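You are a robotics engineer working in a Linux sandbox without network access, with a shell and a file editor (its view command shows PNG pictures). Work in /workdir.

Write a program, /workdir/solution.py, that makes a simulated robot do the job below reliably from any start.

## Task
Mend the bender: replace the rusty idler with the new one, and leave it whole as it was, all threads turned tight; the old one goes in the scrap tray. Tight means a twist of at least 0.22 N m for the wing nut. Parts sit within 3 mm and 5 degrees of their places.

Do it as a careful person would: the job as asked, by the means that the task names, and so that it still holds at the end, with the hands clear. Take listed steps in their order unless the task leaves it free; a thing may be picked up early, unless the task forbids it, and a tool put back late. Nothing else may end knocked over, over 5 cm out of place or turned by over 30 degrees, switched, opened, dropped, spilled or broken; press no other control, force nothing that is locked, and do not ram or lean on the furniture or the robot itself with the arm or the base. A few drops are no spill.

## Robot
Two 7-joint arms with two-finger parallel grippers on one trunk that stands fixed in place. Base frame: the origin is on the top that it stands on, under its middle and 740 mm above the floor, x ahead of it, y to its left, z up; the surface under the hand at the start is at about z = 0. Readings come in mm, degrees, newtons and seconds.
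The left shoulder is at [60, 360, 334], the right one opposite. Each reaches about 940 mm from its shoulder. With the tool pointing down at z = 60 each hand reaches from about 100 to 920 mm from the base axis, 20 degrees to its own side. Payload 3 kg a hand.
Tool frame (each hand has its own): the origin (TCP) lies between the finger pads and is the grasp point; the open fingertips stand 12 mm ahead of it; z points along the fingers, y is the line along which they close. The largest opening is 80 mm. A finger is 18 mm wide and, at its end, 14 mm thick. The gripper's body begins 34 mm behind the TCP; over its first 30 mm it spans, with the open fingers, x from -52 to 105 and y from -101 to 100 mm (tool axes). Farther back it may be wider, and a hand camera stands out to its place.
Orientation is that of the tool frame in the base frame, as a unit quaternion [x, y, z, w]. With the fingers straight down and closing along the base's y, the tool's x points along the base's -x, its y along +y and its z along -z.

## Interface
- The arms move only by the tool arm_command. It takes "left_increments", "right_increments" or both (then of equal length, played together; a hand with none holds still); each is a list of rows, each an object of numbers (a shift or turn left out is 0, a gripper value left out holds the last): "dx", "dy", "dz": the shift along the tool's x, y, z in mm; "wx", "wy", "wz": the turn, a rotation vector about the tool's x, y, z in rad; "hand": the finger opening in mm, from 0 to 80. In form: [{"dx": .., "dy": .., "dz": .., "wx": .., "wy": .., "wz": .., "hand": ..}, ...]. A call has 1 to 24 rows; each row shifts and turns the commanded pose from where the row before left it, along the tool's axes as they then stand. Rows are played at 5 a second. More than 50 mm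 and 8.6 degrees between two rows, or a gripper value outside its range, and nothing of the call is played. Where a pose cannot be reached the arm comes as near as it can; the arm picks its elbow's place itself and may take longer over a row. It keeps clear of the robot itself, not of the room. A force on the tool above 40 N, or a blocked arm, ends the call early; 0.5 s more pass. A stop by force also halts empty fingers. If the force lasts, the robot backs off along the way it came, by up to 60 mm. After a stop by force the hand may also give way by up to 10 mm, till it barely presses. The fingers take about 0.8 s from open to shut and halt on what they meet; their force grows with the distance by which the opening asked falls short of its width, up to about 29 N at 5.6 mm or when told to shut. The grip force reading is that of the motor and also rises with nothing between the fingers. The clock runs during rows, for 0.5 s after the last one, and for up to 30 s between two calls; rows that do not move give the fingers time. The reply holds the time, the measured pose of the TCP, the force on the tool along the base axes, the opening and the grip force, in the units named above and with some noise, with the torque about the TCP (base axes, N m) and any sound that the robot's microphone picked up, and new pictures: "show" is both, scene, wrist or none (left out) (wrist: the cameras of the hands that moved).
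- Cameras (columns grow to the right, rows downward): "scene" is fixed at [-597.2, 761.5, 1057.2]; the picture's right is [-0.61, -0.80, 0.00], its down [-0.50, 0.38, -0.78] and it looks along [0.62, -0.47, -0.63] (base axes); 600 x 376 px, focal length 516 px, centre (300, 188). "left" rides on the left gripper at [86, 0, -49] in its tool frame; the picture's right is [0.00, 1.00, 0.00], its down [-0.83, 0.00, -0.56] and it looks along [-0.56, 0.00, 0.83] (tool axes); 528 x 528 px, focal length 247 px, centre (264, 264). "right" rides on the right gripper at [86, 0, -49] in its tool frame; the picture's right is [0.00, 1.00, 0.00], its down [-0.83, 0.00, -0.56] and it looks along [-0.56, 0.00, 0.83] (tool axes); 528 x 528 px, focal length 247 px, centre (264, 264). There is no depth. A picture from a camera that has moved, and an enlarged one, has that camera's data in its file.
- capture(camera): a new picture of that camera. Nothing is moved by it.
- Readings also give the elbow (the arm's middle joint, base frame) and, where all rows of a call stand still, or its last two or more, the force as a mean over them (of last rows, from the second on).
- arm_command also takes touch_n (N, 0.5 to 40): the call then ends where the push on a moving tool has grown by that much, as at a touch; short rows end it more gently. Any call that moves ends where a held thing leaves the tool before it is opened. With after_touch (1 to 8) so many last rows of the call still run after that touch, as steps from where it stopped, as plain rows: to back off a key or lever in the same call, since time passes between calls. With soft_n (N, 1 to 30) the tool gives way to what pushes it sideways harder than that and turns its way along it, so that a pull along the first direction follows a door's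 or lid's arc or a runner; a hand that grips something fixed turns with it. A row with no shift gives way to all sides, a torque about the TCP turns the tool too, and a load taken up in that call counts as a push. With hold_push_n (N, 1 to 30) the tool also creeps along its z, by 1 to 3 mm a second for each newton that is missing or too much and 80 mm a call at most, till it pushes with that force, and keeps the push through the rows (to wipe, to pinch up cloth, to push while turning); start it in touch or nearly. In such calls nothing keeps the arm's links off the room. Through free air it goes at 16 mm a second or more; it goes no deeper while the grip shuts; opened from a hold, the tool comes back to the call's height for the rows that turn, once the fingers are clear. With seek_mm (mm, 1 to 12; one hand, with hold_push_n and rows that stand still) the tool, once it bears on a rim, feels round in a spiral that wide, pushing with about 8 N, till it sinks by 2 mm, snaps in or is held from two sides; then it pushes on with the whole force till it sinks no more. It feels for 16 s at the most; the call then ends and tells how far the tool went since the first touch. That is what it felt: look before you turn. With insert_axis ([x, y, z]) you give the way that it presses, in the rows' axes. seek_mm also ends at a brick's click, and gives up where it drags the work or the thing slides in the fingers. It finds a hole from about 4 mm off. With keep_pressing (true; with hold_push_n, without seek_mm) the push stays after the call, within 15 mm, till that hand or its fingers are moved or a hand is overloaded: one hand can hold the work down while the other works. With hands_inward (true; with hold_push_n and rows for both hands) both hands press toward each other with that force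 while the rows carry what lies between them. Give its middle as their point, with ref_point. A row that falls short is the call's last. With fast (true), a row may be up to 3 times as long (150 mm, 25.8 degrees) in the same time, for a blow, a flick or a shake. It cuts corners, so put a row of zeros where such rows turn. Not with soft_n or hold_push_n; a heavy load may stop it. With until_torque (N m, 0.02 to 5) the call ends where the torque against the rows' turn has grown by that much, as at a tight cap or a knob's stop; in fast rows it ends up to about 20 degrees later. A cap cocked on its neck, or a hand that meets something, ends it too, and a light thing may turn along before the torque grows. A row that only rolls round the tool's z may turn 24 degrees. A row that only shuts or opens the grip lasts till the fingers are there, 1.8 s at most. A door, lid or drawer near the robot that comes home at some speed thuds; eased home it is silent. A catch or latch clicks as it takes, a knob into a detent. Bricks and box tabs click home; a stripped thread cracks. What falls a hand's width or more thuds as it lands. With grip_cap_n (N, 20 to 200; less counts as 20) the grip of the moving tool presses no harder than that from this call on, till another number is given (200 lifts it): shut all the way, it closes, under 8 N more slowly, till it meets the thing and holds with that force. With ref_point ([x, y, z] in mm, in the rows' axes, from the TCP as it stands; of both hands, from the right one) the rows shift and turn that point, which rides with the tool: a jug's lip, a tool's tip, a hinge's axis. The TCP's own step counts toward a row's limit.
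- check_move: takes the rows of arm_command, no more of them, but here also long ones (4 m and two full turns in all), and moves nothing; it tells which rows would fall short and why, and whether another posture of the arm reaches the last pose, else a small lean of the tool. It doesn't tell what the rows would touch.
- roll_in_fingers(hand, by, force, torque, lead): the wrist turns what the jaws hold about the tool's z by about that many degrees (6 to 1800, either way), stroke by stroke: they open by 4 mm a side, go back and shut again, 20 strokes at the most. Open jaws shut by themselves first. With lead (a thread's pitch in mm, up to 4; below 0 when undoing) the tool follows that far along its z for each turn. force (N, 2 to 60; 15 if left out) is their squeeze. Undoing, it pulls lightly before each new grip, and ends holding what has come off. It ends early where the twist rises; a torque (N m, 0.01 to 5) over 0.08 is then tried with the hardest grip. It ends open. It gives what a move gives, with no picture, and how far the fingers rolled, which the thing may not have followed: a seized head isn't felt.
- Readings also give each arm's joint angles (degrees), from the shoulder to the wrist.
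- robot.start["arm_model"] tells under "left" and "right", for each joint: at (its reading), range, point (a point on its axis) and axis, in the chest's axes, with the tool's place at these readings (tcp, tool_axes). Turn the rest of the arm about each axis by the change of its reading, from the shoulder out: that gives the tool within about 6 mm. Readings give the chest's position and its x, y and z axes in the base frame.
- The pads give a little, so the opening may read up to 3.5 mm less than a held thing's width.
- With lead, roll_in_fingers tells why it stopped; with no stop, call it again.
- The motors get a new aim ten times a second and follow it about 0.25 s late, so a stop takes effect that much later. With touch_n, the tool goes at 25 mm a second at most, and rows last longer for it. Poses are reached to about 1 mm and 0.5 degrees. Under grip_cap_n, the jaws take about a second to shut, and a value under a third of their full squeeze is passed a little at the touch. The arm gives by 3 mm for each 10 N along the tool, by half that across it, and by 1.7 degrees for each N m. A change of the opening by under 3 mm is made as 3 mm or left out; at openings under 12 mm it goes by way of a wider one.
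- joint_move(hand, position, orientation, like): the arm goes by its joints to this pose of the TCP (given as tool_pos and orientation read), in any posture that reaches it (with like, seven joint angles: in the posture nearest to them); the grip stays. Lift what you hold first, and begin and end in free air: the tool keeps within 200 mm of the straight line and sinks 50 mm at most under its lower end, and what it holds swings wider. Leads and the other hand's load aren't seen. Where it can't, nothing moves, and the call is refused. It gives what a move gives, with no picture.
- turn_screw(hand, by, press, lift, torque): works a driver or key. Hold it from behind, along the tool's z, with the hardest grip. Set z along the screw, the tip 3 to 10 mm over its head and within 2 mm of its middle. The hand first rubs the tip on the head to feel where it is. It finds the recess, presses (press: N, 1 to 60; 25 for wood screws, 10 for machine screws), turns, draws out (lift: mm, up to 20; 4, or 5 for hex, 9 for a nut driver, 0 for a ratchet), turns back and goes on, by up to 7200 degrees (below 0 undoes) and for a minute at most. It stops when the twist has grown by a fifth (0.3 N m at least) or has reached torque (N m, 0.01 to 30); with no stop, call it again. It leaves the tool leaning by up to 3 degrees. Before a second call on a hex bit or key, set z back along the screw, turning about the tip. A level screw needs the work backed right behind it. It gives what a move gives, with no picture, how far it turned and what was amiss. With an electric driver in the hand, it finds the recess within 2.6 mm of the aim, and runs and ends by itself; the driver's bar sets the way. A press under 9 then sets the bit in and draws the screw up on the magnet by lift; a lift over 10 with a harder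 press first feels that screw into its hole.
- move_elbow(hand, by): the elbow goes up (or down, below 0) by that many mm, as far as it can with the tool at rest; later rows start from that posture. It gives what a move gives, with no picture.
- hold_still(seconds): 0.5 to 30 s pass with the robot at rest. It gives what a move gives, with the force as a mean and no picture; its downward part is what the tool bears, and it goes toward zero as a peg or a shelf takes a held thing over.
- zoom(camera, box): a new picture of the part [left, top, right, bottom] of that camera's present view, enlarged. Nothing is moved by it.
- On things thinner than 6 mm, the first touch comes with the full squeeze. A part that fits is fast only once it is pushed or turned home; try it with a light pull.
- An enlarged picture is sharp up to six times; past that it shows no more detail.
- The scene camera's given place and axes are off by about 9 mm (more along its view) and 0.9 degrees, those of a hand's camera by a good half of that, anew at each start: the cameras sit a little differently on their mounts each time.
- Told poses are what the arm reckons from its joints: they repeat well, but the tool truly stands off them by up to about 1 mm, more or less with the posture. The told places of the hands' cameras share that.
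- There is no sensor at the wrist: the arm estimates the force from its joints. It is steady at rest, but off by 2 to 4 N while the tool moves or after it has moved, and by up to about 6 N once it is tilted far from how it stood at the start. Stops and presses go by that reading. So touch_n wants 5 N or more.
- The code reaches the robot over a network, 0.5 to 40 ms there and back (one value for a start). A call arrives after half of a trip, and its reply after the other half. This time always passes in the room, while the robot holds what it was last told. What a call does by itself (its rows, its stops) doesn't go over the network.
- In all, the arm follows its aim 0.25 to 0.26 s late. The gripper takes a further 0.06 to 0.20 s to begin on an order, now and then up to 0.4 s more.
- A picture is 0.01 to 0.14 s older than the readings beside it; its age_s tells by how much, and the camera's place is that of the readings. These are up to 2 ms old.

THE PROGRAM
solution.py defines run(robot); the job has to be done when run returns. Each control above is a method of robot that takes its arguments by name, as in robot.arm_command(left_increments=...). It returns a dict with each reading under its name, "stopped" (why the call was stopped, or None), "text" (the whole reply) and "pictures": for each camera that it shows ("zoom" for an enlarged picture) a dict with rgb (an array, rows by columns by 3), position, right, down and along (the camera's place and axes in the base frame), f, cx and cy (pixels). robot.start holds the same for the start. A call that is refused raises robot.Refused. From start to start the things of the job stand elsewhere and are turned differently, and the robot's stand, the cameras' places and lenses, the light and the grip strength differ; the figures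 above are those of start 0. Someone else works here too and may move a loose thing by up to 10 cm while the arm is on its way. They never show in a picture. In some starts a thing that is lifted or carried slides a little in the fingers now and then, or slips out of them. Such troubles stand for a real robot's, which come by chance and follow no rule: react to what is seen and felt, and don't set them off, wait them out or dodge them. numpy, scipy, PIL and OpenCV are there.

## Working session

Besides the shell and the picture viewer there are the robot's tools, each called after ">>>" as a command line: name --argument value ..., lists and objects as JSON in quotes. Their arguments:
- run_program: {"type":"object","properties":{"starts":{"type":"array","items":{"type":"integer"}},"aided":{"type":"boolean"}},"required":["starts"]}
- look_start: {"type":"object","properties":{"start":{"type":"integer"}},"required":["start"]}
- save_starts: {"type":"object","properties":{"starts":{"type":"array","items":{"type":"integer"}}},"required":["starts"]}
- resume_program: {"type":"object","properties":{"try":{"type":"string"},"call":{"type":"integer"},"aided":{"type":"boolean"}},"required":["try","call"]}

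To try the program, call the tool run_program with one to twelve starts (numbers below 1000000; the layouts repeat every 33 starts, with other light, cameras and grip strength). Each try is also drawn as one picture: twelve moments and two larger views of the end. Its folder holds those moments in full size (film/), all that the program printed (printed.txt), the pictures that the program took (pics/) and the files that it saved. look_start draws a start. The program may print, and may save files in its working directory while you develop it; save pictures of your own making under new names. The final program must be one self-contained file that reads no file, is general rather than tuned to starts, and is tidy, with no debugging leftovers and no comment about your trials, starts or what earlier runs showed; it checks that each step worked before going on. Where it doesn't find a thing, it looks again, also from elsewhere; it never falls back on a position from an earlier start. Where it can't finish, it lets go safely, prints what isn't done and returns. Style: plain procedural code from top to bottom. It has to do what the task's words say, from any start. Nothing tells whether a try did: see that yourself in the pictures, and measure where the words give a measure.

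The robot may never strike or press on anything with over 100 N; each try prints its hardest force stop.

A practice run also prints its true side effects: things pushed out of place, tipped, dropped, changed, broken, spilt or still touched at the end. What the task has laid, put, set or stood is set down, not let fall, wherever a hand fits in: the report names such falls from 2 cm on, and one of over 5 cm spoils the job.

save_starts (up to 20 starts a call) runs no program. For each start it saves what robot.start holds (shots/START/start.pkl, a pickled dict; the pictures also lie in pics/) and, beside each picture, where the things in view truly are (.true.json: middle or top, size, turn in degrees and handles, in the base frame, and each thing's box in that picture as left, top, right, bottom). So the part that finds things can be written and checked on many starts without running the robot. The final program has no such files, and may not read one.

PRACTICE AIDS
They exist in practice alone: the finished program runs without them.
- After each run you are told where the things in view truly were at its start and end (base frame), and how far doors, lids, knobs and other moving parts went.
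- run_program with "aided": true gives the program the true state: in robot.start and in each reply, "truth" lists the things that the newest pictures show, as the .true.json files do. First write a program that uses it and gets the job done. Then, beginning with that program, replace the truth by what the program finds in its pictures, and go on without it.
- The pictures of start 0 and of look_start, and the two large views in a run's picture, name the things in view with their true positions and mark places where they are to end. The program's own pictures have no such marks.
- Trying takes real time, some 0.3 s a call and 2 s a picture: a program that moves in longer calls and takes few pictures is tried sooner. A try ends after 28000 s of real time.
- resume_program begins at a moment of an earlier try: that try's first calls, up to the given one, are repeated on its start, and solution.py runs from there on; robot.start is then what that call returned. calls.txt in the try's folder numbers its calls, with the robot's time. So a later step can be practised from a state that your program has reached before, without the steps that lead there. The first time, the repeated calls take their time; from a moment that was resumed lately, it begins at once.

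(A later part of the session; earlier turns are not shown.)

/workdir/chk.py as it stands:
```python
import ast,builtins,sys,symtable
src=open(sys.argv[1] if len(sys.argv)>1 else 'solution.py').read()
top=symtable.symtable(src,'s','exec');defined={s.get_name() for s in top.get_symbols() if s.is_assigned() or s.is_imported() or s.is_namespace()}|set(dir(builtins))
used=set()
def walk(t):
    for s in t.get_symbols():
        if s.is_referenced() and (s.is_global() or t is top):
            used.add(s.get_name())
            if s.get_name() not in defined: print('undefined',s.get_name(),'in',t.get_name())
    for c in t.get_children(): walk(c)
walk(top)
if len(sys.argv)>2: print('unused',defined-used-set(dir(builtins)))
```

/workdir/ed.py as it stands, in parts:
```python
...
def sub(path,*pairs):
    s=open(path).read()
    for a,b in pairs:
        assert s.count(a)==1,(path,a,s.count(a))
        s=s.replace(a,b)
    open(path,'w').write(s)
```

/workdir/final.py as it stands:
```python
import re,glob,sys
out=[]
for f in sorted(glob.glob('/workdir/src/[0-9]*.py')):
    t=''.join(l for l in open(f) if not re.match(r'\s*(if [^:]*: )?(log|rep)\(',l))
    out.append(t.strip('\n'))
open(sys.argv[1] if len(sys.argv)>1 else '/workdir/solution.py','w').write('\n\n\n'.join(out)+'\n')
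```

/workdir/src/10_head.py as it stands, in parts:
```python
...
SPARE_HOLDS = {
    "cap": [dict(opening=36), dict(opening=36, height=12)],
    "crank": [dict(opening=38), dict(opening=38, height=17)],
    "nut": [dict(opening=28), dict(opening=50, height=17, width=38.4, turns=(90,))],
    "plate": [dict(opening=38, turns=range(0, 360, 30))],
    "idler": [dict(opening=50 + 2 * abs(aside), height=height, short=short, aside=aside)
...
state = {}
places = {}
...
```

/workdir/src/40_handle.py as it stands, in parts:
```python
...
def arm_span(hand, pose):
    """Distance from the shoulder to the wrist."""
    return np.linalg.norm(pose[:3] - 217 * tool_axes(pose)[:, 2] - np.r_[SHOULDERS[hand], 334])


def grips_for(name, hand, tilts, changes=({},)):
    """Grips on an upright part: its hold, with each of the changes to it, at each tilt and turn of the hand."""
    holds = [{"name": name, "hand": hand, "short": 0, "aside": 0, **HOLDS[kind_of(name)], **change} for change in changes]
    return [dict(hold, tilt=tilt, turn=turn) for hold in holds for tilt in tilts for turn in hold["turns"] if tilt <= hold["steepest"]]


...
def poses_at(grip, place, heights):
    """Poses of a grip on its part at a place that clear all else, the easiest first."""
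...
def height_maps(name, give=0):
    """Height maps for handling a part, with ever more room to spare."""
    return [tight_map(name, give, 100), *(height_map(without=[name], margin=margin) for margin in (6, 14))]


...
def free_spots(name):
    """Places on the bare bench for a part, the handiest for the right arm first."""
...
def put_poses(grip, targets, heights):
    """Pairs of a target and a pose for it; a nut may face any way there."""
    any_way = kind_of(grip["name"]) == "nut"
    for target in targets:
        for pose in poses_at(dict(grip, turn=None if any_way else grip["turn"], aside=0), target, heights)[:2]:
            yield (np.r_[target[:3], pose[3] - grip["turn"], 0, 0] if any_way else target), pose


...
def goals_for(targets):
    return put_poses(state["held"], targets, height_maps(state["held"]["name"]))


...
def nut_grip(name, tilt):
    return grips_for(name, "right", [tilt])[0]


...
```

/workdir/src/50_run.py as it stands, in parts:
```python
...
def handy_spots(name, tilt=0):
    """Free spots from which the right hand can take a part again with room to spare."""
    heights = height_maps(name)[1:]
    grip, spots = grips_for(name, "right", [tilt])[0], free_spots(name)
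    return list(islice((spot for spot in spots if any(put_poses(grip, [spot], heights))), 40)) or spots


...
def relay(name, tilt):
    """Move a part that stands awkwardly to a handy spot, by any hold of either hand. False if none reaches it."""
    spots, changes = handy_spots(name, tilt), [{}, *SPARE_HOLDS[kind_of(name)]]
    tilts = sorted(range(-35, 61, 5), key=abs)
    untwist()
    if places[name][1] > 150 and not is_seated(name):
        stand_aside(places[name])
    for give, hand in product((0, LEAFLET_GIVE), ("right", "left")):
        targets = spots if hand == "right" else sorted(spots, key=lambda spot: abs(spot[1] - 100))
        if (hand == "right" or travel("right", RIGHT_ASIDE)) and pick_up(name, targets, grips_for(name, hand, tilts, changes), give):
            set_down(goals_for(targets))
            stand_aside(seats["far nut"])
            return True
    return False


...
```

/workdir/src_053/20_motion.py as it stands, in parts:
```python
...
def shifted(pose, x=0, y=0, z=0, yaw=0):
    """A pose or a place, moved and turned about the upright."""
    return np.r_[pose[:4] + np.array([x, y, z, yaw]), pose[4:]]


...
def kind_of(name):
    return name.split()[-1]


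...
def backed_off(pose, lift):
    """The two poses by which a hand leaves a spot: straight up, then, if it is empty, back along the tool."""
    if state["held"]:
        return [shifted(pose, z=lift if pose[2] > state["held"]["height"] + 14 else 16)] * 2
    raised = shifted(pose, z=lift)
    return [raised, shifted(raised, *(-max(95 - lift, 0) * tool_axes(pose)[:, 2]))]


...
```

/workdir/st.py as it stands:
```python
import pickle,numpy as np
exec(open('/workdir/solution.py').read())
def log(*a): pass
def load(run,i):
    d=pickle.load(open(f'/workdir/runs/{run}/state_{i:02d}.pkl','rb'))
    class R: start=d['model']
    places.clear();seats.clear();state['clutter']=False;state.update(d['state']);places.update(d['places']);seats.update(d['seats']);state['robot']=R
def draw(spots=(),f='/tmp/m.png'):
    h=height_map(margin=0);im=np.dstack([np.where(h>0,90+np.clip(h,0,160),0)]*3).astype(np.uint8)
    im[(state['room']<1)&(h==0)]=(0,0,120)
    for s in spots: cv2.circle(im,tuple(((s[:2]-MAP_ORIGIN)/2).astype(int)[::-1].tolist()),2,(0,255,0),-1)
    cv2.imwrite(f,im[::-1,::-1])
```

```bash
cd /workdir; grep -n "STOP" runs/060_start273/log.txt | cut -c1-200 | sed -E 's/  +/ /g' | tail -22; echo; n=$(grep -n "RESULT far nut" runs/060_start273/log.txt | cut -d: -f1); tail -n +$n runs/060_start273/log.txt | grep -v "chk" | sed -E 's/  +/ /g; s/\[ /[/g' | cut -c1-170 | head -40
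```

```text
1025:stroke 30 60.0 3620 [120.2 59. 72.2 180.7 0.2] F 0.0 -2.2 0.7 Tz 0.95 w 21.0 [58, 12, 21, 151, -15, 18, -88] STOP in row 4 (right hand): the held thing left the tool; the commanded pose 
1027:stroke 31 60.1 3626 [119.8 58.6 71.5 182.7 0.2] F 1.0 -2.2 0.4 Tz 0.8 w 19.1 [56, 12, 23, 151, -16, 18, -89] STOP in row 4 (right hand): the held thing left the tool; the commanded pose 
1031:stroke 35 60.6 3638 [120.6 59.1 72.5 181. 0.2] F 2.5 -2.2 0.1 Tz 0.92 w 20.4 [55, 12, 24, 151, -16, 18, -87] STOP in row 5 (right hand): the held thing left the tool; the commanded pose 
1033:stroke 28 60.7 3643 [120.7 59.3 72.5 179.5 -0.2] F 1.1 -3.5 -0.7 Tz 1.01 w 21.2 [54, 13, 25, 151, -16, 18, -86] STOP in row 4 (right hand): the held thing left the tool; the commanded pose 
1039:stroke 84 61.5 3664 [119.8 59.2 74.9 222.5 0. ] F 0.8 -1.6 0.3 Tz 0.03 w 0.0 [42, 14, 35, 151, -24, 19, -124] STOP in row 12 (right hand): the held thing left the tool; the commanded pose 
1043:stroke 95 62.2 3680 [119.5 59.3 75.4 233.7 0. ] F 0.0 -2.5 1.7 Tz 0.02 w 0.0 [38, 14, 39, 150, -27, 20, -132] STOP in row 13 (right hand): the held thing left the tool; the commanded pose 
1045:stroke 32 62.5 3686 [114.7 49.2 74.7 175.8 -0. ] F -1.1 -17.1 6.6 Tz 0.38 w 8.6 [46, 12, 32, 152, -18, 21, -80] STOP in row 5 (right hand): the held thing left the tool; the commanded pose 
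1047:stroke 29 62.6 3693 [124.1 69.8 82.4 175.1 0.4] F 1.1 -0.1 -0.6 Tz 0.07 w 0.0 [46, 13, 32, 150, -21, 19, -78] STOP in row 6 (right hand): the force on the tool passed its limit at 46 N (t 
1049:stroke 40 62.8 3699 [119.5 59.7 75.1 218.4 -0.1] F 0.5 -1.7 1.8 Tz -0.14 w 0.0 [36, 15, 40, 150, -28, 21, -116] STOP in row 7 (right hand): the held thing left the tool; the commanded pose 
1051:stroke 32 63.1 3705 [113.4 48.8 75.5 170.6 -0.1] F -1.1 -5.7 -0.8 Tz -0.06 w 8.6 [44, 12, 35, 152, -20, 21, -74] STOP in row 6 (right hand): the force on the tool passed its limit at 47 N (t 
1053:stroke 30 63.2 3712 [113.3 48.8 75.1 170.8 -0.2] F -2.1 -5.0 -0.3 Tz 0.14 w 8.6 [42, 12, 36, 152, -21, 21, -74] STOP in row 6 (right hand): the force on the tool passed its limit at 49 N (t 
1055:stroke 40 63.4 3718 [119.8 59.6 75.8 213.8 -0.1] F -1.0 -1.1 0.3 Tz -0.09 w 0.0 [34, 15, 43, 150, -30, 21, -111] STOP in row 6 (right hand): the held thing left the tool; the commanded pose 
1057:stroke 35 63.7 3724 [123.7 66.4 82. 173.6 0.5] F 0.7 -0.4 1.1 Tz 0.02 w 0.0 [40, 13, 37, 150, -24, 21, -74] STOP in row 6 (right hand): the held thing left the tool; the commanded pose 
1059:stroke 26 63.8 3729 [113.4 48.9 75.9 169.7 -0.2] F -0.6 -5.7 3.9 Tz 0.09 w 8.4 [39, 13, 39, 152, -22, 21, -72] STOP in row 5 (right hand): the force on the tool passed its limit at 48 N (t 
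1061:stroke 33 64.0 3735 [120.3 58.8 76.4 205.3 0.3] F 1.8 -3.0 0.0 Tz -0.05 w 0.0 [33, 15, 43, 150, -31, 21, -101] STOP in row 6 (right hand): the held thing left the tool; the commanded pose 
1063:stroke 44 63.9 3741 [123.1 51.2 77.3 182.7 -0. ] F 0.1 -3.7 2.3 Tz -0.08 w 0.0 [34, 14, 42, 151, -26, 21, -82] STOP in row 8 (right hand): the force on the tool passed its limit at 51 N (t 
1088:stroke 46 57.5 3894 [120.8 59.7 69.8 184.9 0.2] F 2.0 -1.9 2.2 Tz 0.97 w 22.3 [67, 12, 13, 151, -10, 17, -96] STOP in row 7 (right hand): the held thing left the tool; the commanded pose 
1090:stroke 30 57.6 3898 [120.2 59. 69.4 184.7 -0.2] F 0.9 -2.1 0.6 Tz 1.06 w 21.4 [65, 12, 15, 151, -10, 17, -96] STOP in row 4 (right hand): the held thing left the tool; the commanded pose 
1092:stroke 19 57.7 3903 [120.6 59.5 71.3 205.8 0.1] F 0.9 -1.1 3.4 Tz 0.67 w 10.3 [60, 12, 19, 151, -13, 18, -114] STOP in row 4 (right hand): the force on the tool passed its limit at 64 N (t 
1096:stroke 20 58.2 3916 [120.3 59.2 70.9 194.5 0.2] F 1.3 -0.5 1.5 Tz 0.82 w 18.5 [61, 12, 18, 151, -13, 17, -103] STOP in row 3 (right hand): the held thing left the tool; the commanded pose 
1098:stroke 43 58.3 3922 [120.6 59.5 71.2 208.5 -0.1] F 2.7 -3.5 3.8 Tz 0.63 w 11.1 [56, 13, 23, 151, -16, 18, -116] STOP in row 7 (right hand): the force on the tool passed its limit at 54 N (t 
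1100:stroke 47 58.3 3928 [117.2 55.3 70.9 185.6 -0.4] F 3.5 -5.3 1.3 Tz 0.92 w 19.9 [60, 12, 20, 152, -12, 18, -95] STOP in row 7 (right hand): the held thing left the tool; the commanded pose 

RESULT far nut True -68.0 pop
 swing 1790 [152.1 218.5 152.1 -36.7 32.1] F 1.7 -0.1 -0.4 Tz 0.13 w 51.9 [60, 19, 17, 126, 49, 33, 71] 
 swing 1791 [151.4 218.7 151.9 -36.7 32.1] F 0.6 -0.2 -0.6 Tz -0.07 w 51.9 [71, 18, 6, 125, 53, 35, 69] 
range [0. 138.8 264.8]
 grasp 19 1812 [120.2 58.6 66.3 157.5 -0.1] F 0.5 -2.9 2.1 Tz 0.23 w 35.3 [82, 12, 0, 151, 1, 16, -76] 
stroke 105 54.5 1815 [120.6 59.1 66. 262.8 0.2] F -2.0 -0.4 1.1 Tz -0.89 w 16.8 [60, 13, 19, 151, -15, 17, -170] 
 grasp 14 1820 [120.3 59. 67. 138.7 0.2] F 0.2 -4.3 2.7 Tz 0.16 w 38.4 [83, 12, -1, 151, 0, 17, -57] 
stroke 37 54.8 1822 [124.9 62.4 67.3 176.1 0.3] F 6.3 3.2 -0.2 Tz 0.77 w 23.5 [74, 12, 6, 151, -6, 16, -90] STOP in row 6 (right hand): the held thing left the tool; the 
 grasp -81 1826 [120. 58.9 67.1 146.8 -0.2] F -1.3 -3.0 1.7 Tz 0.14 w 38.2 [78, 12, 3, 151, -2, 17, -64] 
stroke 116 55.2 1830 [120.4 59.2 66.7 263.1 0.1] F -1.4 -0.9 -0.1 Tz -0.92 w 16.6 [54, 14, 24, 151, -18, 17, -168] 
 grasp 19 1834 [120.1 58.9 67.2 163.7 0.4] F -0.5 -5.4 0.2 Tz 0.39 w 35.9 [73, 12, 7, 151, -6, 17, -77] 
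stroke 23 55.5 1836 [120.4 59.2 67.4 186.7 0. ] F 1.3 -1.6 0.2 Tz 0.99 w 19.1 [71, 12, 10, 151, -7, 16, -100] STOP in row 3 (right hand): the held thing left the tool; th
 grasp -81 1840 [120.2 58.8 67.4 157.4 -0.1] F -1.5 -1.6 1.7 Tz 0.01 w 37.2 [75, 12, 6, 151, -4, 17, -73] 
stroke 27 55.6 1841 [120.1 58.9 67.6 184.5 0.2] F 0.4 -3.0 1.0 Tz 1.09 w 20.6 [70, 12, 11, 151, -9, 17, -96] STOP in row 4 (right hand): the held thing left the tool; the
 grasp -82 1844 [120.1 58.9 67.4 186. 0.2] F 1.8 -0.5 1.5 Tz 0.91 w 19.3 [69, 12, 11, 151, -9, 17, -98] 
stroke 76 55.9 1847 [120.3 59.1 67.4 261.6 -0. ] F -0.8 -1.7 2.5 Tz -0.81 w 16.2 [53, 14, 25, 151, -18, 18, -167] 
 grasp 17 1851 [120. 58.9 68.3 174.2 0.3] F 1.4 -2.6 1.6 Tz 1.34 w 25.0 [71, 12, 10, 151, -8, 17, -86] 
stroke 83 56.2 1854 [120.3 59.1 68.3 256.8 0. ] F -0.5 -0.4 0.5 Tz -0.51 w 15.8 [54, 13, 25, 151, -17, 18, -163] 
 grasp -82 1858 [120.4 59.2 67.8 180. 0. ] F 0.9 -1.7 1.9 Tz 1.03 w 20.6 [66, 12, 14, 151, -10, 17, -91] 
stroke 77 56.5 1860 [120.5 59.5 68. 256.8 0.2] F 0.3 -0.7 3.9 Tz -0.32 w 16.2 [54, 13, 24, 151, -18, 17, -162] 
 grasp 18 1865 [122.3 60.6 69.5 169.1 -0.2] F 7.4 3.2 1.0 Tz 1.32 w 27.7 [68, 12, 12, 151, -8, 17, -82] 
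stroke 87 56.8 1868 [120.3 59.2 69.4 256.5 -0.1] F -0.3 -0.1 1.4 Tz -0.73 w 16.0 [52, 13, 26, 151, -19, 18, -161] 
 grasp -82 1872 [120.6 59.4 68.9 179.7 -0.1] F 1.7 -3.3 2.3 Tz 0.97 w 19.9 [64, 12, 16, 151, -11, 18, -90] 
stroke 73 57.1 1875 [119.7 58. 68.6 252.5 -0. ] F -2.0 -5.1 2.3 Tz -0.15 w 15.8 [51, 14, 27, 151, -21, 18, -156] 
 grasp 18 1880 [113.6 56.1 67.2 164.5 -0.1] F -18.4 -8.9 1.2 Tz 0.59 w 25.0 [66, 12, 15, 152, -10, 17, -74] 
stroke 88 57.4 1883 [120.1 59.3 68.4 252.8 0.3] F -0.8 -2.2 1.9 Tz -0.06 w 15.8 [48, 14, 29, 151, -23, 18, -154] 
 grasp -82 1887 [120.3 59.3 69.7 176.1 -0. ] F 0.0 -2.2 0.7 Tz 1.06 w 21.6 [63, 12, 16, 151, -11, 17, -86] 
stroke 25 57.6 1888 [121.1 59.6 71.5 200.9 0.2] F 0.3 2.7 3.3 Tz 0.68 w 9.2 [58, 12, 21, 151, -15, 18, -108] STOP in row 5 (right hand): the force on the tool passed its 
 grasp -8 1894 [119.7 59.1 69.5 138.7 0. ] F 0.7 0.7 1.4 Tz 0.06 w 38.2 [68, 12, 12, 151, -9, 17, -50] 
stroke 36 57.5 1896 [113.9 50.1 71.2 174.5 -0.6] F -3.5 -21.1 15.9 Tz 0.25 w 10.1 [59, 11, 21, 152, -11, 18, -85] STOP in row 5 (right hand): the held thing left the tool
 grasp -81 1901 [120.6 59.1 69.4 185.8 0.1] F 0.1 -0.8 0.8 Tz 0.43 w 16.0 [58, 13, 21, 151, -16, 18, -93] 
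stroke 67 57.9 1903 [120. 59. 69.2 253.1 0.4] F -1.0 0.5 1.6 Tz -0.13 w 15.8 [44, 14, 33, 151, -25, 18, -153] 
 grasp -87 1907 [119.9 58.8 70.3 138.8 0.2] F -3.3 -1.2 1.4 Tz 0.03 w 38.2 [66, 12, 14, 151, -10, 18, -50] 
stroke 114 58.3 1911 [120.1 59. 71. 252.9 0. ] F -5.3 -5.3 2.3 Tz -0.85 w 10.5 [43, 14, 34, 151, -24, 19, -154] 
 grasp 19 1916 [120.2 58.9 69.5 146.9 0.2] F 0.2 -0.2 0.4 Tz 0.14 w 38.2 [62, 12, 17, 151, -13, 17, -56] 
stroke 39 58.6 1917 [119.8 58.9 69.7 186.3 0.1] F 2.5 -0.2 1.9 Tz 1.0 w 20.6 [56, 13, 23, 151, -16, 18, -93] STOP in row 5 (right hand): the held thing left the tool; the
 grasp -81 1920 [120.5 58.5 71. 157. -0.1] F 0.7 -0.2 0.8 Tz -0.08 w 37.4 [61, 12, 19, 151, -13, 18, -66] 
stroke 27 58.7 1922 [115.1 49. 71.2 183.8 -0.5] F 0.1 -0.7 1.6 Tz 0.26 w 9.9 [54, 12, 25, 153, -15, 18, -91] STOP in row 5 (right hand): the force on the tool passed its 
 grasp -82 1925 [120.2 58.9 70.5 185. 0.2] F 1.3 -1.0 2.1 Tz 1.04 w 20.8 [55, 13, 24, 151, -17, 18, -91] 
stroke 66 59.0 1927 [120.1 58.7 70.9 251.4 -0.5] F -1.6 -4.2 2.9 Tz -0.85 w 9.7 [40, 15, 37, 150, -27, 20, -150] 
```

```bash
cd /workdir; cp -r src src_060; cat > /tmp/e.py <<'E'
from ed import sub
sub('src/40_handle.py',('''    """Pairs of a target and a pose for it; a nut may face any way there."""
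    any_way = kind_of(grip["name"]) == "nut"
    for target in targets:
        for pose in poses_at(dict(grip, turn=None if any_way else grip["turn"], aside=0), target, heights)[:2]:
            yield (np.r_[target[:3], pose[3] - grip["turn"], 0, 0] if any_way else target), pose
''','''    """Pairs of a target and a pose that puts the part there."""
    return ((target, pose) for target in targets for pose in poses_at(dict(grip, aside=0), target, heights)[:2])
'''))
sub('src/50_run.py',('''    """Free spots from which the right hand can take a part again with room to spare."""
    heights = height_maps(name)[1:]
    grip, spots = grips_for(name, "right", [tilt])[0], free_spots(name)
    return list(islice((spot for spot in spots if any(put_poses(grip, [spot], heights))), 40)) or spots
''','''    """Free spots from which the right hand can take a part again with room to spare; a nut is turned to suit the hand."""
    heights, spots, any_way = height_maps(name)[1:], free_spots(name), kind_of(name) == "nut"
    grip = grips_for(name, "right", [tilt], [{"turns": [None]} if any_way else {}])[0]
    pairs = ((spot, pose) for spot in spots for pose in poses_at(grip, spot, heights)[:1])
    return [np.r_[spot[:3], pose[3], 0, 0] if any_way else spot for spot, pose in islice(pairs, 40)] or spots
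'''),('''    spots, changes = handy_spots(name, tilt), [{}, *SPARE_HOLDS[kind_of(name)]]
    tilts = sorted(range(-35, 61, 5), key=abs)
''','''    spots = [spot for spot in handy_spots(name, tilt) if np.linalg.norm(spot[:2] - places[name][:2]) > 40]
    tilts, changes = sorted(range(-35, 61, 5), key=abs), [{}, *SPARE_HOLDS[kind_of(name)]]
'''))
E
PYTHONPATH=. python3 /tmp/e.py; grep -n "put_poses\|handy_spots" src/*.py | cut -c1-170; ./res.sh t_job.py -; ls runs | grep -E "^05[1-4]" | tr '\n' ' '
```

```text
src/40_handle.py:98:def put_poses(grip, targets, heights):
src/40_handle.py:111:        goals = islice(put_poses(grip, targets, heights), 6)
src/40_handle.py:217:    return put_poses(state["held"], targets, height_maps(state["held"]["name"]))
src/50_run.py:15:def handy_spots(name, tilt=0):
src/50_run.py:25:    for spot in handy_spots(name)[:1]:
src/50_run.py:31:    spots = [spot for spot in handy_spots(name, tilt) if np.linalg.norm(spot[:2] - places[name][:2]) > 40]
src/50_run.py:70:    spots += handy_spots(name, state["swing"][name][0] if name in state["swing"] else 0)
src/50_run.py:79:        spots = handy_spots(name, state["swing"][name][0])
undefined hook in run0
051_start231 051_start233 051_start234 051_start236 051_start238 051_start239 051_start240 051_start241 051_start247 051_start252 051_start255 051_start262 052_start234 052_start235 052_start237 052_start243 052_start244 052_start245 052_start249 052_start250 052_start256 052_start257 052_start258 052_start263 053_start264 053_start265 053_start266 053_start267 053_start268 053_start269 053_start270 053_start271 053_start272 053_start273 053_start274 053_start275 054_start264 054_start268 054_start269 
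```

```bash
cd /workdir; cat > /tmp/a.py <<'E'
exec(open('/workdir/st.py').read())
import glob,time,os
for run in sorted(glob.glob('runs/05[12]_start*')):
    run=run[5:]
    for step,name in ((2,'near nut'),(3,'far nut')):
        if not os.path.exists(f'runs/{run}/state_04.pkl'): continue
        load(run,4);tilt=state['swing'][name][0]
        load(run,step);state['held']=None
        t0=time.time();sp=handy_spots(name,tilt);dt=time.time()-t0
        out=[]
        for turn in (-21,0,21):
            g=nut_grip(name,tilt);state['held']=dict(g,turn=turn,load=np.zeros((1,3)))
            goals=list(islice(goals_for(sp),12));state['held']=None
            t,p=goals[0]
            re_=[len(poses_at(g2,t,height_maps(name)[1:])) for g2 in grips_for(name,'right',[tilt])]
            out.append(f"{len(goals)} ({t[0]:.0f},{t[1]:.0f}) y{p[3]:.0f} hov{arm_span('right',backed_off(p,20)[1]):.0f} {re_}")
        print(run[-3:],name[0],tilt,len(sp),'%.1fs'%dt,' | '.join(out))
E
python3 /tmp/a.py
```

```text
231 n 0 40 2.5s 12 (330,-150) y62 hov342 [1, 1, 1] | 12 (330,-150) y83 hov342 [1, 1, 1] | 12 (330,-150) y104 hov342 [1, 1, 1]
231 f 32 40 2.8s 12 (150,-15) y-60 hov276 [0, 1, 0] | 12 (150,-15) y-39 hov330 [0, 1, 0] | 12 (435,-150) y95 hov515 [1, 2, 2]
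233 n 0 40 2.5s 12 (180,-75) y91 hov309 [1, 1, 1] | 12 (195,-75) y71 hov316 [2, 2, 1] | 12 (195,-75) y92 hov316 [2, 2, 1]
233 f 0 40 2.5s 12 (495,-195) y45 hov465 [1, 1, 1] | 12 (495,-195) y66 hov465 [1, 1, 1] | 12 (495,-195) y87 hov465 [1, 1, 1]
234 n 0 40 2.2s 12 (330,-150) y62 hov342 [1, 1, 1] | 12 (330,-150) y83 hov342 [1, 1, 1] | 12 (330,-150) y104 hov342 [1, 1, 1]
234 f 32 40 2.2s 12 (165,-15) y-68 hov265 [0, 1, 1] | 12 (180,-15) y92 hov516 [0, 1, 0] | 12 (180,-15) y-67 hov276 [0, 1, 0]
236 n 0 40 2.5s 12 (330,-150) y62 hov342 [1, 1, 1] | 12 (330,-150) y83 hov342 [1, 1, 1] | 12 (330,-150) y104 hov342 [1, 1, 1]
236 f 32 40 2.3s 12 (180,-15) y-49 hov322 [1, 1, 0] | 12 (180,-15) y-28 hov378 [1, 1, 0] | 12 (195,-15) y-54 hov319 [0, 1, 1]
238 n 0 40 2.4s 12 (150,-30) y99 hov342 [1, 1, 1] | 12 (150,-15) y120 hov357 [0, 1, 0] | 12 (150,-15) y141 hov357 [0, 1, 0]
238 f 32 40 3.0s 12 (375,-240) y45 hov486 [1, 1, 1] | 12 (375,-240) y66 hov463 [1, 1, 1] | 12 (375,-240) y87 hov428 [1, 1, 1]
239 n 0 40 3.1s 12 (150,-30) y120 hov342 [1, 1, 2] | 12 (150,-30) y141 hov342 [1, 1, 2] | 12 (150,-30) y162 hov342 [1, 1, 2]
239 f 32 40 5.0s 12 (375,-45) y-75 hov395 [1, 1, 0] | 12 (375,-30) y-59 hov446 [0, 1, 0] | 12 (390,-45) y230 hov308 [0, 1, 0]
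240 n 0 40 2.5s 12 (180,-30) y94 hov351 [1, 1, 1] | 12 (180,-30) y115 hov351 [1, 1, 1] | 12 (180,-30) y136 hov351 [1, 1, 1]
240 f 32 40 3.5s 12 (270,90) y152 hov531 [1, 1, 1] | 12 (285,60) y152 hov504 [0, 1, 1] | 12 (285,60) y173 hov448 [0, 1, 1]
241 n 0 40 2.1s 12 (375,-240) y45 hov337 [1, 1, 1] | 12 (375,-240) y66 hov337 [1, 1, 1] | 12 (375,-240) y87 hov337 [1, 1, 1]
241 f 32 40 2.4s 12 (255,150) y24 hov667 [2, 1, 0] | 12 (255,150) y45 hov692 [2, 1, 0] | 12 (255,165) y178 hov536 [0, 1, 1]
247 n 0 40 2.2s 12 (330,-150) y62 hov342 [1, 1, 1] | 12 (330,-150) y83 hov342 [1, 1, 1] | 12 (330,-150) y104 hov342 [1, 1, 1]
247 f 32 40 2.2s 12 (180,-15) y-49 hov322 [1, 1, 0] | 12 (180,-15) y-28 hov378 [1, 1, 0] | 12 (195,-15) y-57 hov311 [0, 1, 0]
252 n 0 40 2.3s 12 (435,-105) y58 hov454 [1, 1, 1] | 12 (435,-105) y79 hov454 [1, 1, 1] | 12 (435,-105) y100 hov454 [1, 1, 1]
252 f 0 40 2.4s 12 (240,-75) y82 hov337 [1, 1, 1] | 12 (240,-75) y103 hov337 [1, 1, 1] | 12 (240,-75) y124 hov337 [1, 1, 1]
255 n 16 40 2.1s 12 (390,-345) y27 hov406 [1, 1, 1] | 12 (390,-345) y48 hov392 [1, 1, 1] | 12 (390,-345) y69 hov371 [1, 1, 1]
255 f 0 40 2.5s 12 (315,0) y40 hov441 [1, 2, 1] | 12 (300,0) y155 hov433 [0, 2, 1] | 12 (300,0) y176 hov433 [0, 2, 1]
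262 n 16 40 2.7s 12 (450,-195) y-79 hov415 [1, 1, 0] | 12 (285,-45) y150 hov388 [0, 1, 0] | 12 (285,-45) y171 hov358 [0, 1, 0]
262 f 0 40 2.3s 12 (450,-195) y47 hov424 [1, 1, 1] | 12 (450,-180) y70 hov430 [0, 1, 1] | 12 (450,-180) y91 hov430 [0, 1, 1]
234 n 0 40 2.2s 12 (330,-150) y62 hov342 [1, 1, 1] | 12 (330,-150) y83 hov342 [1, 1, 1] | 12 (330,-150) y104 hov342 [1, 1, 1]
234 f 32 40 2.1s 12 (330,-150) y62 hov491 [1, 1, 2] | 12 (330,-150) y83 hov468 [1, 1, 2] | 12 (330,-150) y104 hov432 [1, 1, 2]
235 n 0 40 2.3s 12 (330,0) y77 hov450 [1, 1, 1] | 12 (330,0) y98 hov450 [1, 1, 1] | 12 (330,0) y119 hov450 [1, 1, 1]
235 f 0 40 2.4s 12 (375,-195) y58 hov356 [1, 1, 1] | 12 (375,-195) y79 hov356 [1, 1, 1] | 12 (375,-195) y100 hov356 [1, 1, 1]
237 n 0 40 2.4s 12 (300,-15) y22 hov420 [1, 2, 0] | 12 (300,-15) y43 hov420 [1, 2, 0] | 12 (300,0) y-16 hov433 [0, 2, 2]
237 f 0 40 2.6s 12 (420,-90) y52 hov450 [1, 1, 0] | 12 (420,-90) y73 hov450 [1, 1, 0] | 12 (285,300) y137 hov697 [1, 1, 1]
243 n 0 40 2.5s 12 (330,-150) y62 hov342 [1, 1, 1] | 12 (330,-150) y83 hov342 [1, 1, 1] | 12 (330,-150) y104 hov342 [1, 1, 1]
243 f 32 40 2.4s 12 (165,-15) y-68 hov265 [0, 1, 1] | 12 (180,-15) y92 hov516 [0, 1, 0] | 12 (180,-15) y-67 hov276 [0, 1, 0]
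244 n 0 40 2.1s 12 (195,-45) y91 hov343 [1, 1, 1] | 12 (195,-45) y112 hov343 [1, 1, 1] | 12 (195,-45) y133 hov343 [1, 1, 1]
244 f 32 40 3.6s 12 (255,120) y164 hov528 [1, 1, 0] | 12 (255,105) y154 hov538 [0, 1, 1] | 12 (255,105) y175 hov483 [0, 1, 1]
245 n 0 40 2.3s 12 (330,-150) y62 hov342 [1, 1, 1] | 12 (330,-150) y83 hov342 [1, 1, 1] | 12 (330,-150) y104 hov342 [1, 1, 1]
245 f 32 40 2.3s 12 (180,-15) y-52 hov314 [1, 1, 0] | 12 (180,-15) y-31 hov370 [1, 1, 0] | 12 (195,-15) y-57 hov311 [0, 1, 0]
249 n 0 40 2.4s 12 (330,-150) y62 hov342 [1, 1, 1] | 12 (330,-150) y83 hov342 [1, 1, 1] | 12 (330,-150) y104 hov342 [1, 1, 1]
249 f 32 40 2.7s 12 (180,-15) y-49 hov322 [1, 1, 1] | 12 (180,-15) y-28 hov378 [1, 1, 1] | 12 (195,-15) y-60 hov303 [0, 1, 0]
250 n 0 40 2.7s 12 (195,-15) y93 hov371 [1, 1, 1] | 12 (195,-15) y114 hov371 [1, 1, 1] | 12 (195,-15) y135 hov371 [1, 1, 1]
250 f 32 40 3.0s 12 (240,210) y6 hov678 [1, 2, 1] | 12 (375,0) y-83 hov396 [0, 1, 0] | 12 (390,-15) y226 hov327 [0, 1, 1]
256 n 0 40 2.4s 12 (330,-150) y62 hov342 [1, 1, 1] | 12 (330,-150) y83 hov342 [1, 1, 1] | 12 (330,-150) y104 hov342 [1, 1, 1]
256 f 32 40 2.2s 12 (180,-15) y-49 hov322 [1, 1, 0] | 12 (180,-15) y-28 hov378 [1, 1, 0] | 12 (195,-15) y-54 hov319 [0, 1, 1]
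257 n 0 40 2.4s 12 (240,-75) y82 hov337 [1, 1, 1] | 12 (240,-75) y103 hov337 [1, 1, 1] | 12 (240,-75) y124 hov337 [1, 1, 1]
257 f 0 40 2.4s 12 (240,-75) y82 hov337 [1, 1, 1] | 12 (240,-75) y103 hov337 [1, 1, 1] | 12 (240,-75) y124 hov337 [1, 1, 1]
258 n 0 40 2.2s 12 (270,45) y87 hov456 [1, 1, 1] | 12 (270,45) y108 hov456 [1, 1, 1] | 12 (270,45) y129 hov456 [1, 1, 1]
258 f 32 40 2.2s 12 (270,225) y70 hov778 [2, 1, 1] | 12 (270,225) y91 hov770 [2, 1, 1] | 12 (270,225) y112 hov746 [2, 1, 1]
263 n 0 40 2.3s 12 (330,-150) y62 hov342 [1, 1, 1] | 12 (330,-150) y83 hov342 [1, 1, 1] | 12 (330,-150) y104 hov342 [1, 1, 1]
263 f 32 40 2.3s 12 (180,-15) y-49 hov322 [1, 1, 1] | 12 (180,-15) y-28 hov378 [1, 1, 1] | 12 (195,-15) y-60 hov303 [0, 1, 0]
```

```bash
cd /workdir; cat > /tmp/e.py <<'E'
from ed import sub
sub('src/50_run.py',('''def handy_spots(name, tilt=0):
    """Free spots from which the right hand can take a part again with room to spare; a nut is turned to suit the hand."""
    heights, spots, any_way = height_maps(name)[1:], free_spots(name), kind_of(name) == "nut"
    grip = grips_for(name, "right", [tilt], [{"turns": [None]} if any_way else {}])[0]
    pairs = ((spot, pose) for spot in spots for pose in poses_at(grip, spot, heights)[:1])
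    return [np.r_[spot[:3], pose[3], 0, 0] if any_way else spot for spot, pose in islice(pairs, 40)] or spots
''','''def handy_yaws(grip, spot, heights):
    """Yaws for a nut on a spot at which the hand has room to hold its hub at any slant, the easiest first."""
    yaws = np.array([pose[3] for pose in poses_at(dict(grip, turn=None), spot, heights)])
    return [yaw for yaw in yaws if np.count_nonzero(np.abs(yaws - yaw) < 22) == 15]


def handy_spots(name, tilt=0):
    """Free spots from which the right hand can take a part again with room to spare."""
    heights, grip, spots = height_maps(name)[1:], grips_for(name, "right", [tilt])[0], free_spots(name)
    if kind_of(name) == "nut":
        handy = (shifted(spot, yaw=yaw) for spot in spots for yaw in handy_yaws(grip, spot, heights)[:1])
    else:
        handy = (spot for spot in spots if poses_at(grip, spot, heights))
    return list(islice(handy, 40)) or spots
'''))
E
PYTHONPATH=. python3 /tmp/e.py; ./res.sh t_job.py -;  python3 /tmp/a.py | grep -E " f | n 16"
```

```text
undefined hook in run0
231 f 32 40 3.3s 12 (150,-30) y-36 hov326 [1, 1, 1] | 12 (150,-30) y-15 hov379 [1, 1, 1] | 12 (150,-30) y6 hov426 [1, 1, 1]
233 f 0 40 2.7s 12 (495,-195) y45 hov465 [1, 1, 1] | 12 (495,-195) y66 hov465 [1, 1, 1] | 12 (495,-195) y87 hov465 [1, 1, 1]
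234 f 32 40 3.7s 12 (180,-15) y-55 hov306 [1, 1, 1] | 12 (180,-15) y-34 hov362 [1, 1, 1] | 12 (180,-15) y-13 hov415 [1, 1, 1]
236 f 32 40 4.2s 12 (195,-15) y-36 hov367 [1, 1, 1] | 12 (195,-15) y-15 hov420 [1, 1, 1] | 12 (195,-15) y6 hov465 [1, 1, 1]
238 f 32 40 5.2s 12 (375,-240) y45 hov486 [1, 1, 1] | 12 (375,-240) y66 hov463 [1, 1, 1] | 12 (375,-240) y87 hov428 [1, 1, 1]
239 f 32 28 6.8s 12 (375,-45) y-90 hov358 [1, 1, 1] | 12 (375,-45) y-69 hov411 [1, 1, 1] | 12 (375,-45) y-48 hov467 [1, 1, 1]
240 f 32 40 4.2s 12 (285,60) y146 hov519 [1, 1, 1] | 12 (285,60) y167 hov465 [1, 1, 1] | 12 (285,60) y188 hov409 [1, 1, 1]
241 f 32 40 3.0s 12 (255,150) y12 hov646 [2, 1, 1] | 12 (255,150) y33 hov680 [2, 1, 1] | 12 (255,150) y54 hov699 [2, 1, 1]
247 f 32 40 4.5s 12 (195,-15) y-36 hov367 [1, 1, 1] | 12 (195,-15) y-15 hov420 [1, 1, 1] | 12 (195,-15) y6 hov465 [1, 1, 1]
252 f 0 40 2.4s 12 (240,-75) y82 hov337 [1, 1, 1] | 12 (240,-75) y103 hov337 [1, 1, 1] | 12 (240,-75) y124 hov337 [1, 1, 1]
255 n 16 40 2.2s 12 (390,-345) y27 hov406 [1, 1, 1] | 12 (390,-345) y48 hov392 [1, 1, 1] | 12 (390,-345) y69 hov371 [1, 1, 1]
255 f 0 40 2.2s 12 (300,0) y149 hov433 [2, 1, 1] | 12 (300,0) y170 hov433 [2, 1, 1] | 12 (300,0) y191 hov433 [2, 1, 1]
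262 n 16 40 2.7s 12 (285,-30) y152 hov400 [1, 1, 1] | 12 (285,-30) y173 hov370 [1, 1, 1] | 12 (285,-30) y194 hov344 [1, 1, 1]
262 f 0 40 2.4s 12 (450,-180) y58 hov430 [1, 1, 1] | 12 (450,-180) y79 hov430 [1, 1, 1] | 12 (450,-180) y100 hov430 [1, 1, 1]
234 f 32 40 2.2s 12 (330,-150) y62 hov491 [1, 1, 2] | 12 (330,-150) y83 hov468 [1, 1, 2] | 12 (330,-150) y104 hov432 [1, 1, 2]
235 f 0 40 2.3s 12 (375,-195) y58 hov356 [1, 1, 1] | 12 (375,-195) y79 hov356 [1, 1, 1] | 12 (375,-195) y100 hov356 [1, 1, 1]
237 f 0 40 2.7s 12 (420,-105) y47 hov441 [1, 1, 1] | 12 (420,-105) y68 hov441 [1, 1, 1] | 12 (420,-105) y89 hov441 [1, 1, 1]
243 f 32 40 6.0s 12 (180,-15) y-55 hov306 [1, 1, 1] | 12 (180,-15) y-34 hov362 [1, 1, 1] | 12 (180,-15) y-13 hov415 [1, 1, 1]
244 f 32 32 6.7s 12 (255,105) y145 hov560 [1, 1, 1] | 12 (255,105) y166 hov507 [1, 1, 1] | 12 (255,105) y187 hov451 [1, 1, 1]
245 f 32 40 2.6s 12 (195,-15) y-39 hov359 [1, 1, 1] | 12 (195,-15) y-18 hov412 [1, 1, 1] | 12 (195,-15) y3 hov459 [1, 1, 1]
249 f 32 40 3.5s 12 (180,-15) y-55 hov306 [1, 1, 1] | 12 (180,-15) y-34 hov362 [1, 1, 1] | 12 (180,-15) y-13 hov415 [1, 1, 1]
250 f 32 40 5.5s 12 (420,-30) y-110 hov362 [1, 1, 1] | 12 (420,-30) y-89 hov405 [1, 1, 1] | 12 (420,-30) y-68 hov460 [1, 1, 1]
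256 f 32 40 2.4s 12 (195,-15) y-36 hov367 [1, 1, 1] | 12 (195,-15) y-15 hov420 [1, 1, 1] | 12 (195,-15) y6 hov465 [1, 1, 1]
257 f 0 40 2.7s 12 (240,-75) y82 hov337 [1, 1, 1] | 12 (240,-75) y103 hov337 [1, 1, 1] | 12 (240,-75) y124 hov337 [1, 1, 1]
258 f 32 40 2.2s 12 (270,225) y13 hov720 [2, 2, 2] | 12 (270,225) y34 hov754 [2, 2, 2] | 12 (270,225) y55 hov774 [2, 2, 2]
263 f 32 40 3.3s 12 (180,-15) y-55 hov306 [1, 1, 1] | 12 (180,-15) y-34 hov362 [1, 1, 1] | 12 (180,-15) y-13 hov415 [1, 1, 1]
```

```bash
cd /workdir; python3 final.py; python3 chk.py solution.py x; wc -l solution.py; cp solution.py sol_061.py; rm -rf src_061; cp -r src src_061
```

```text
unused {'run'}
1835 solution.py
```

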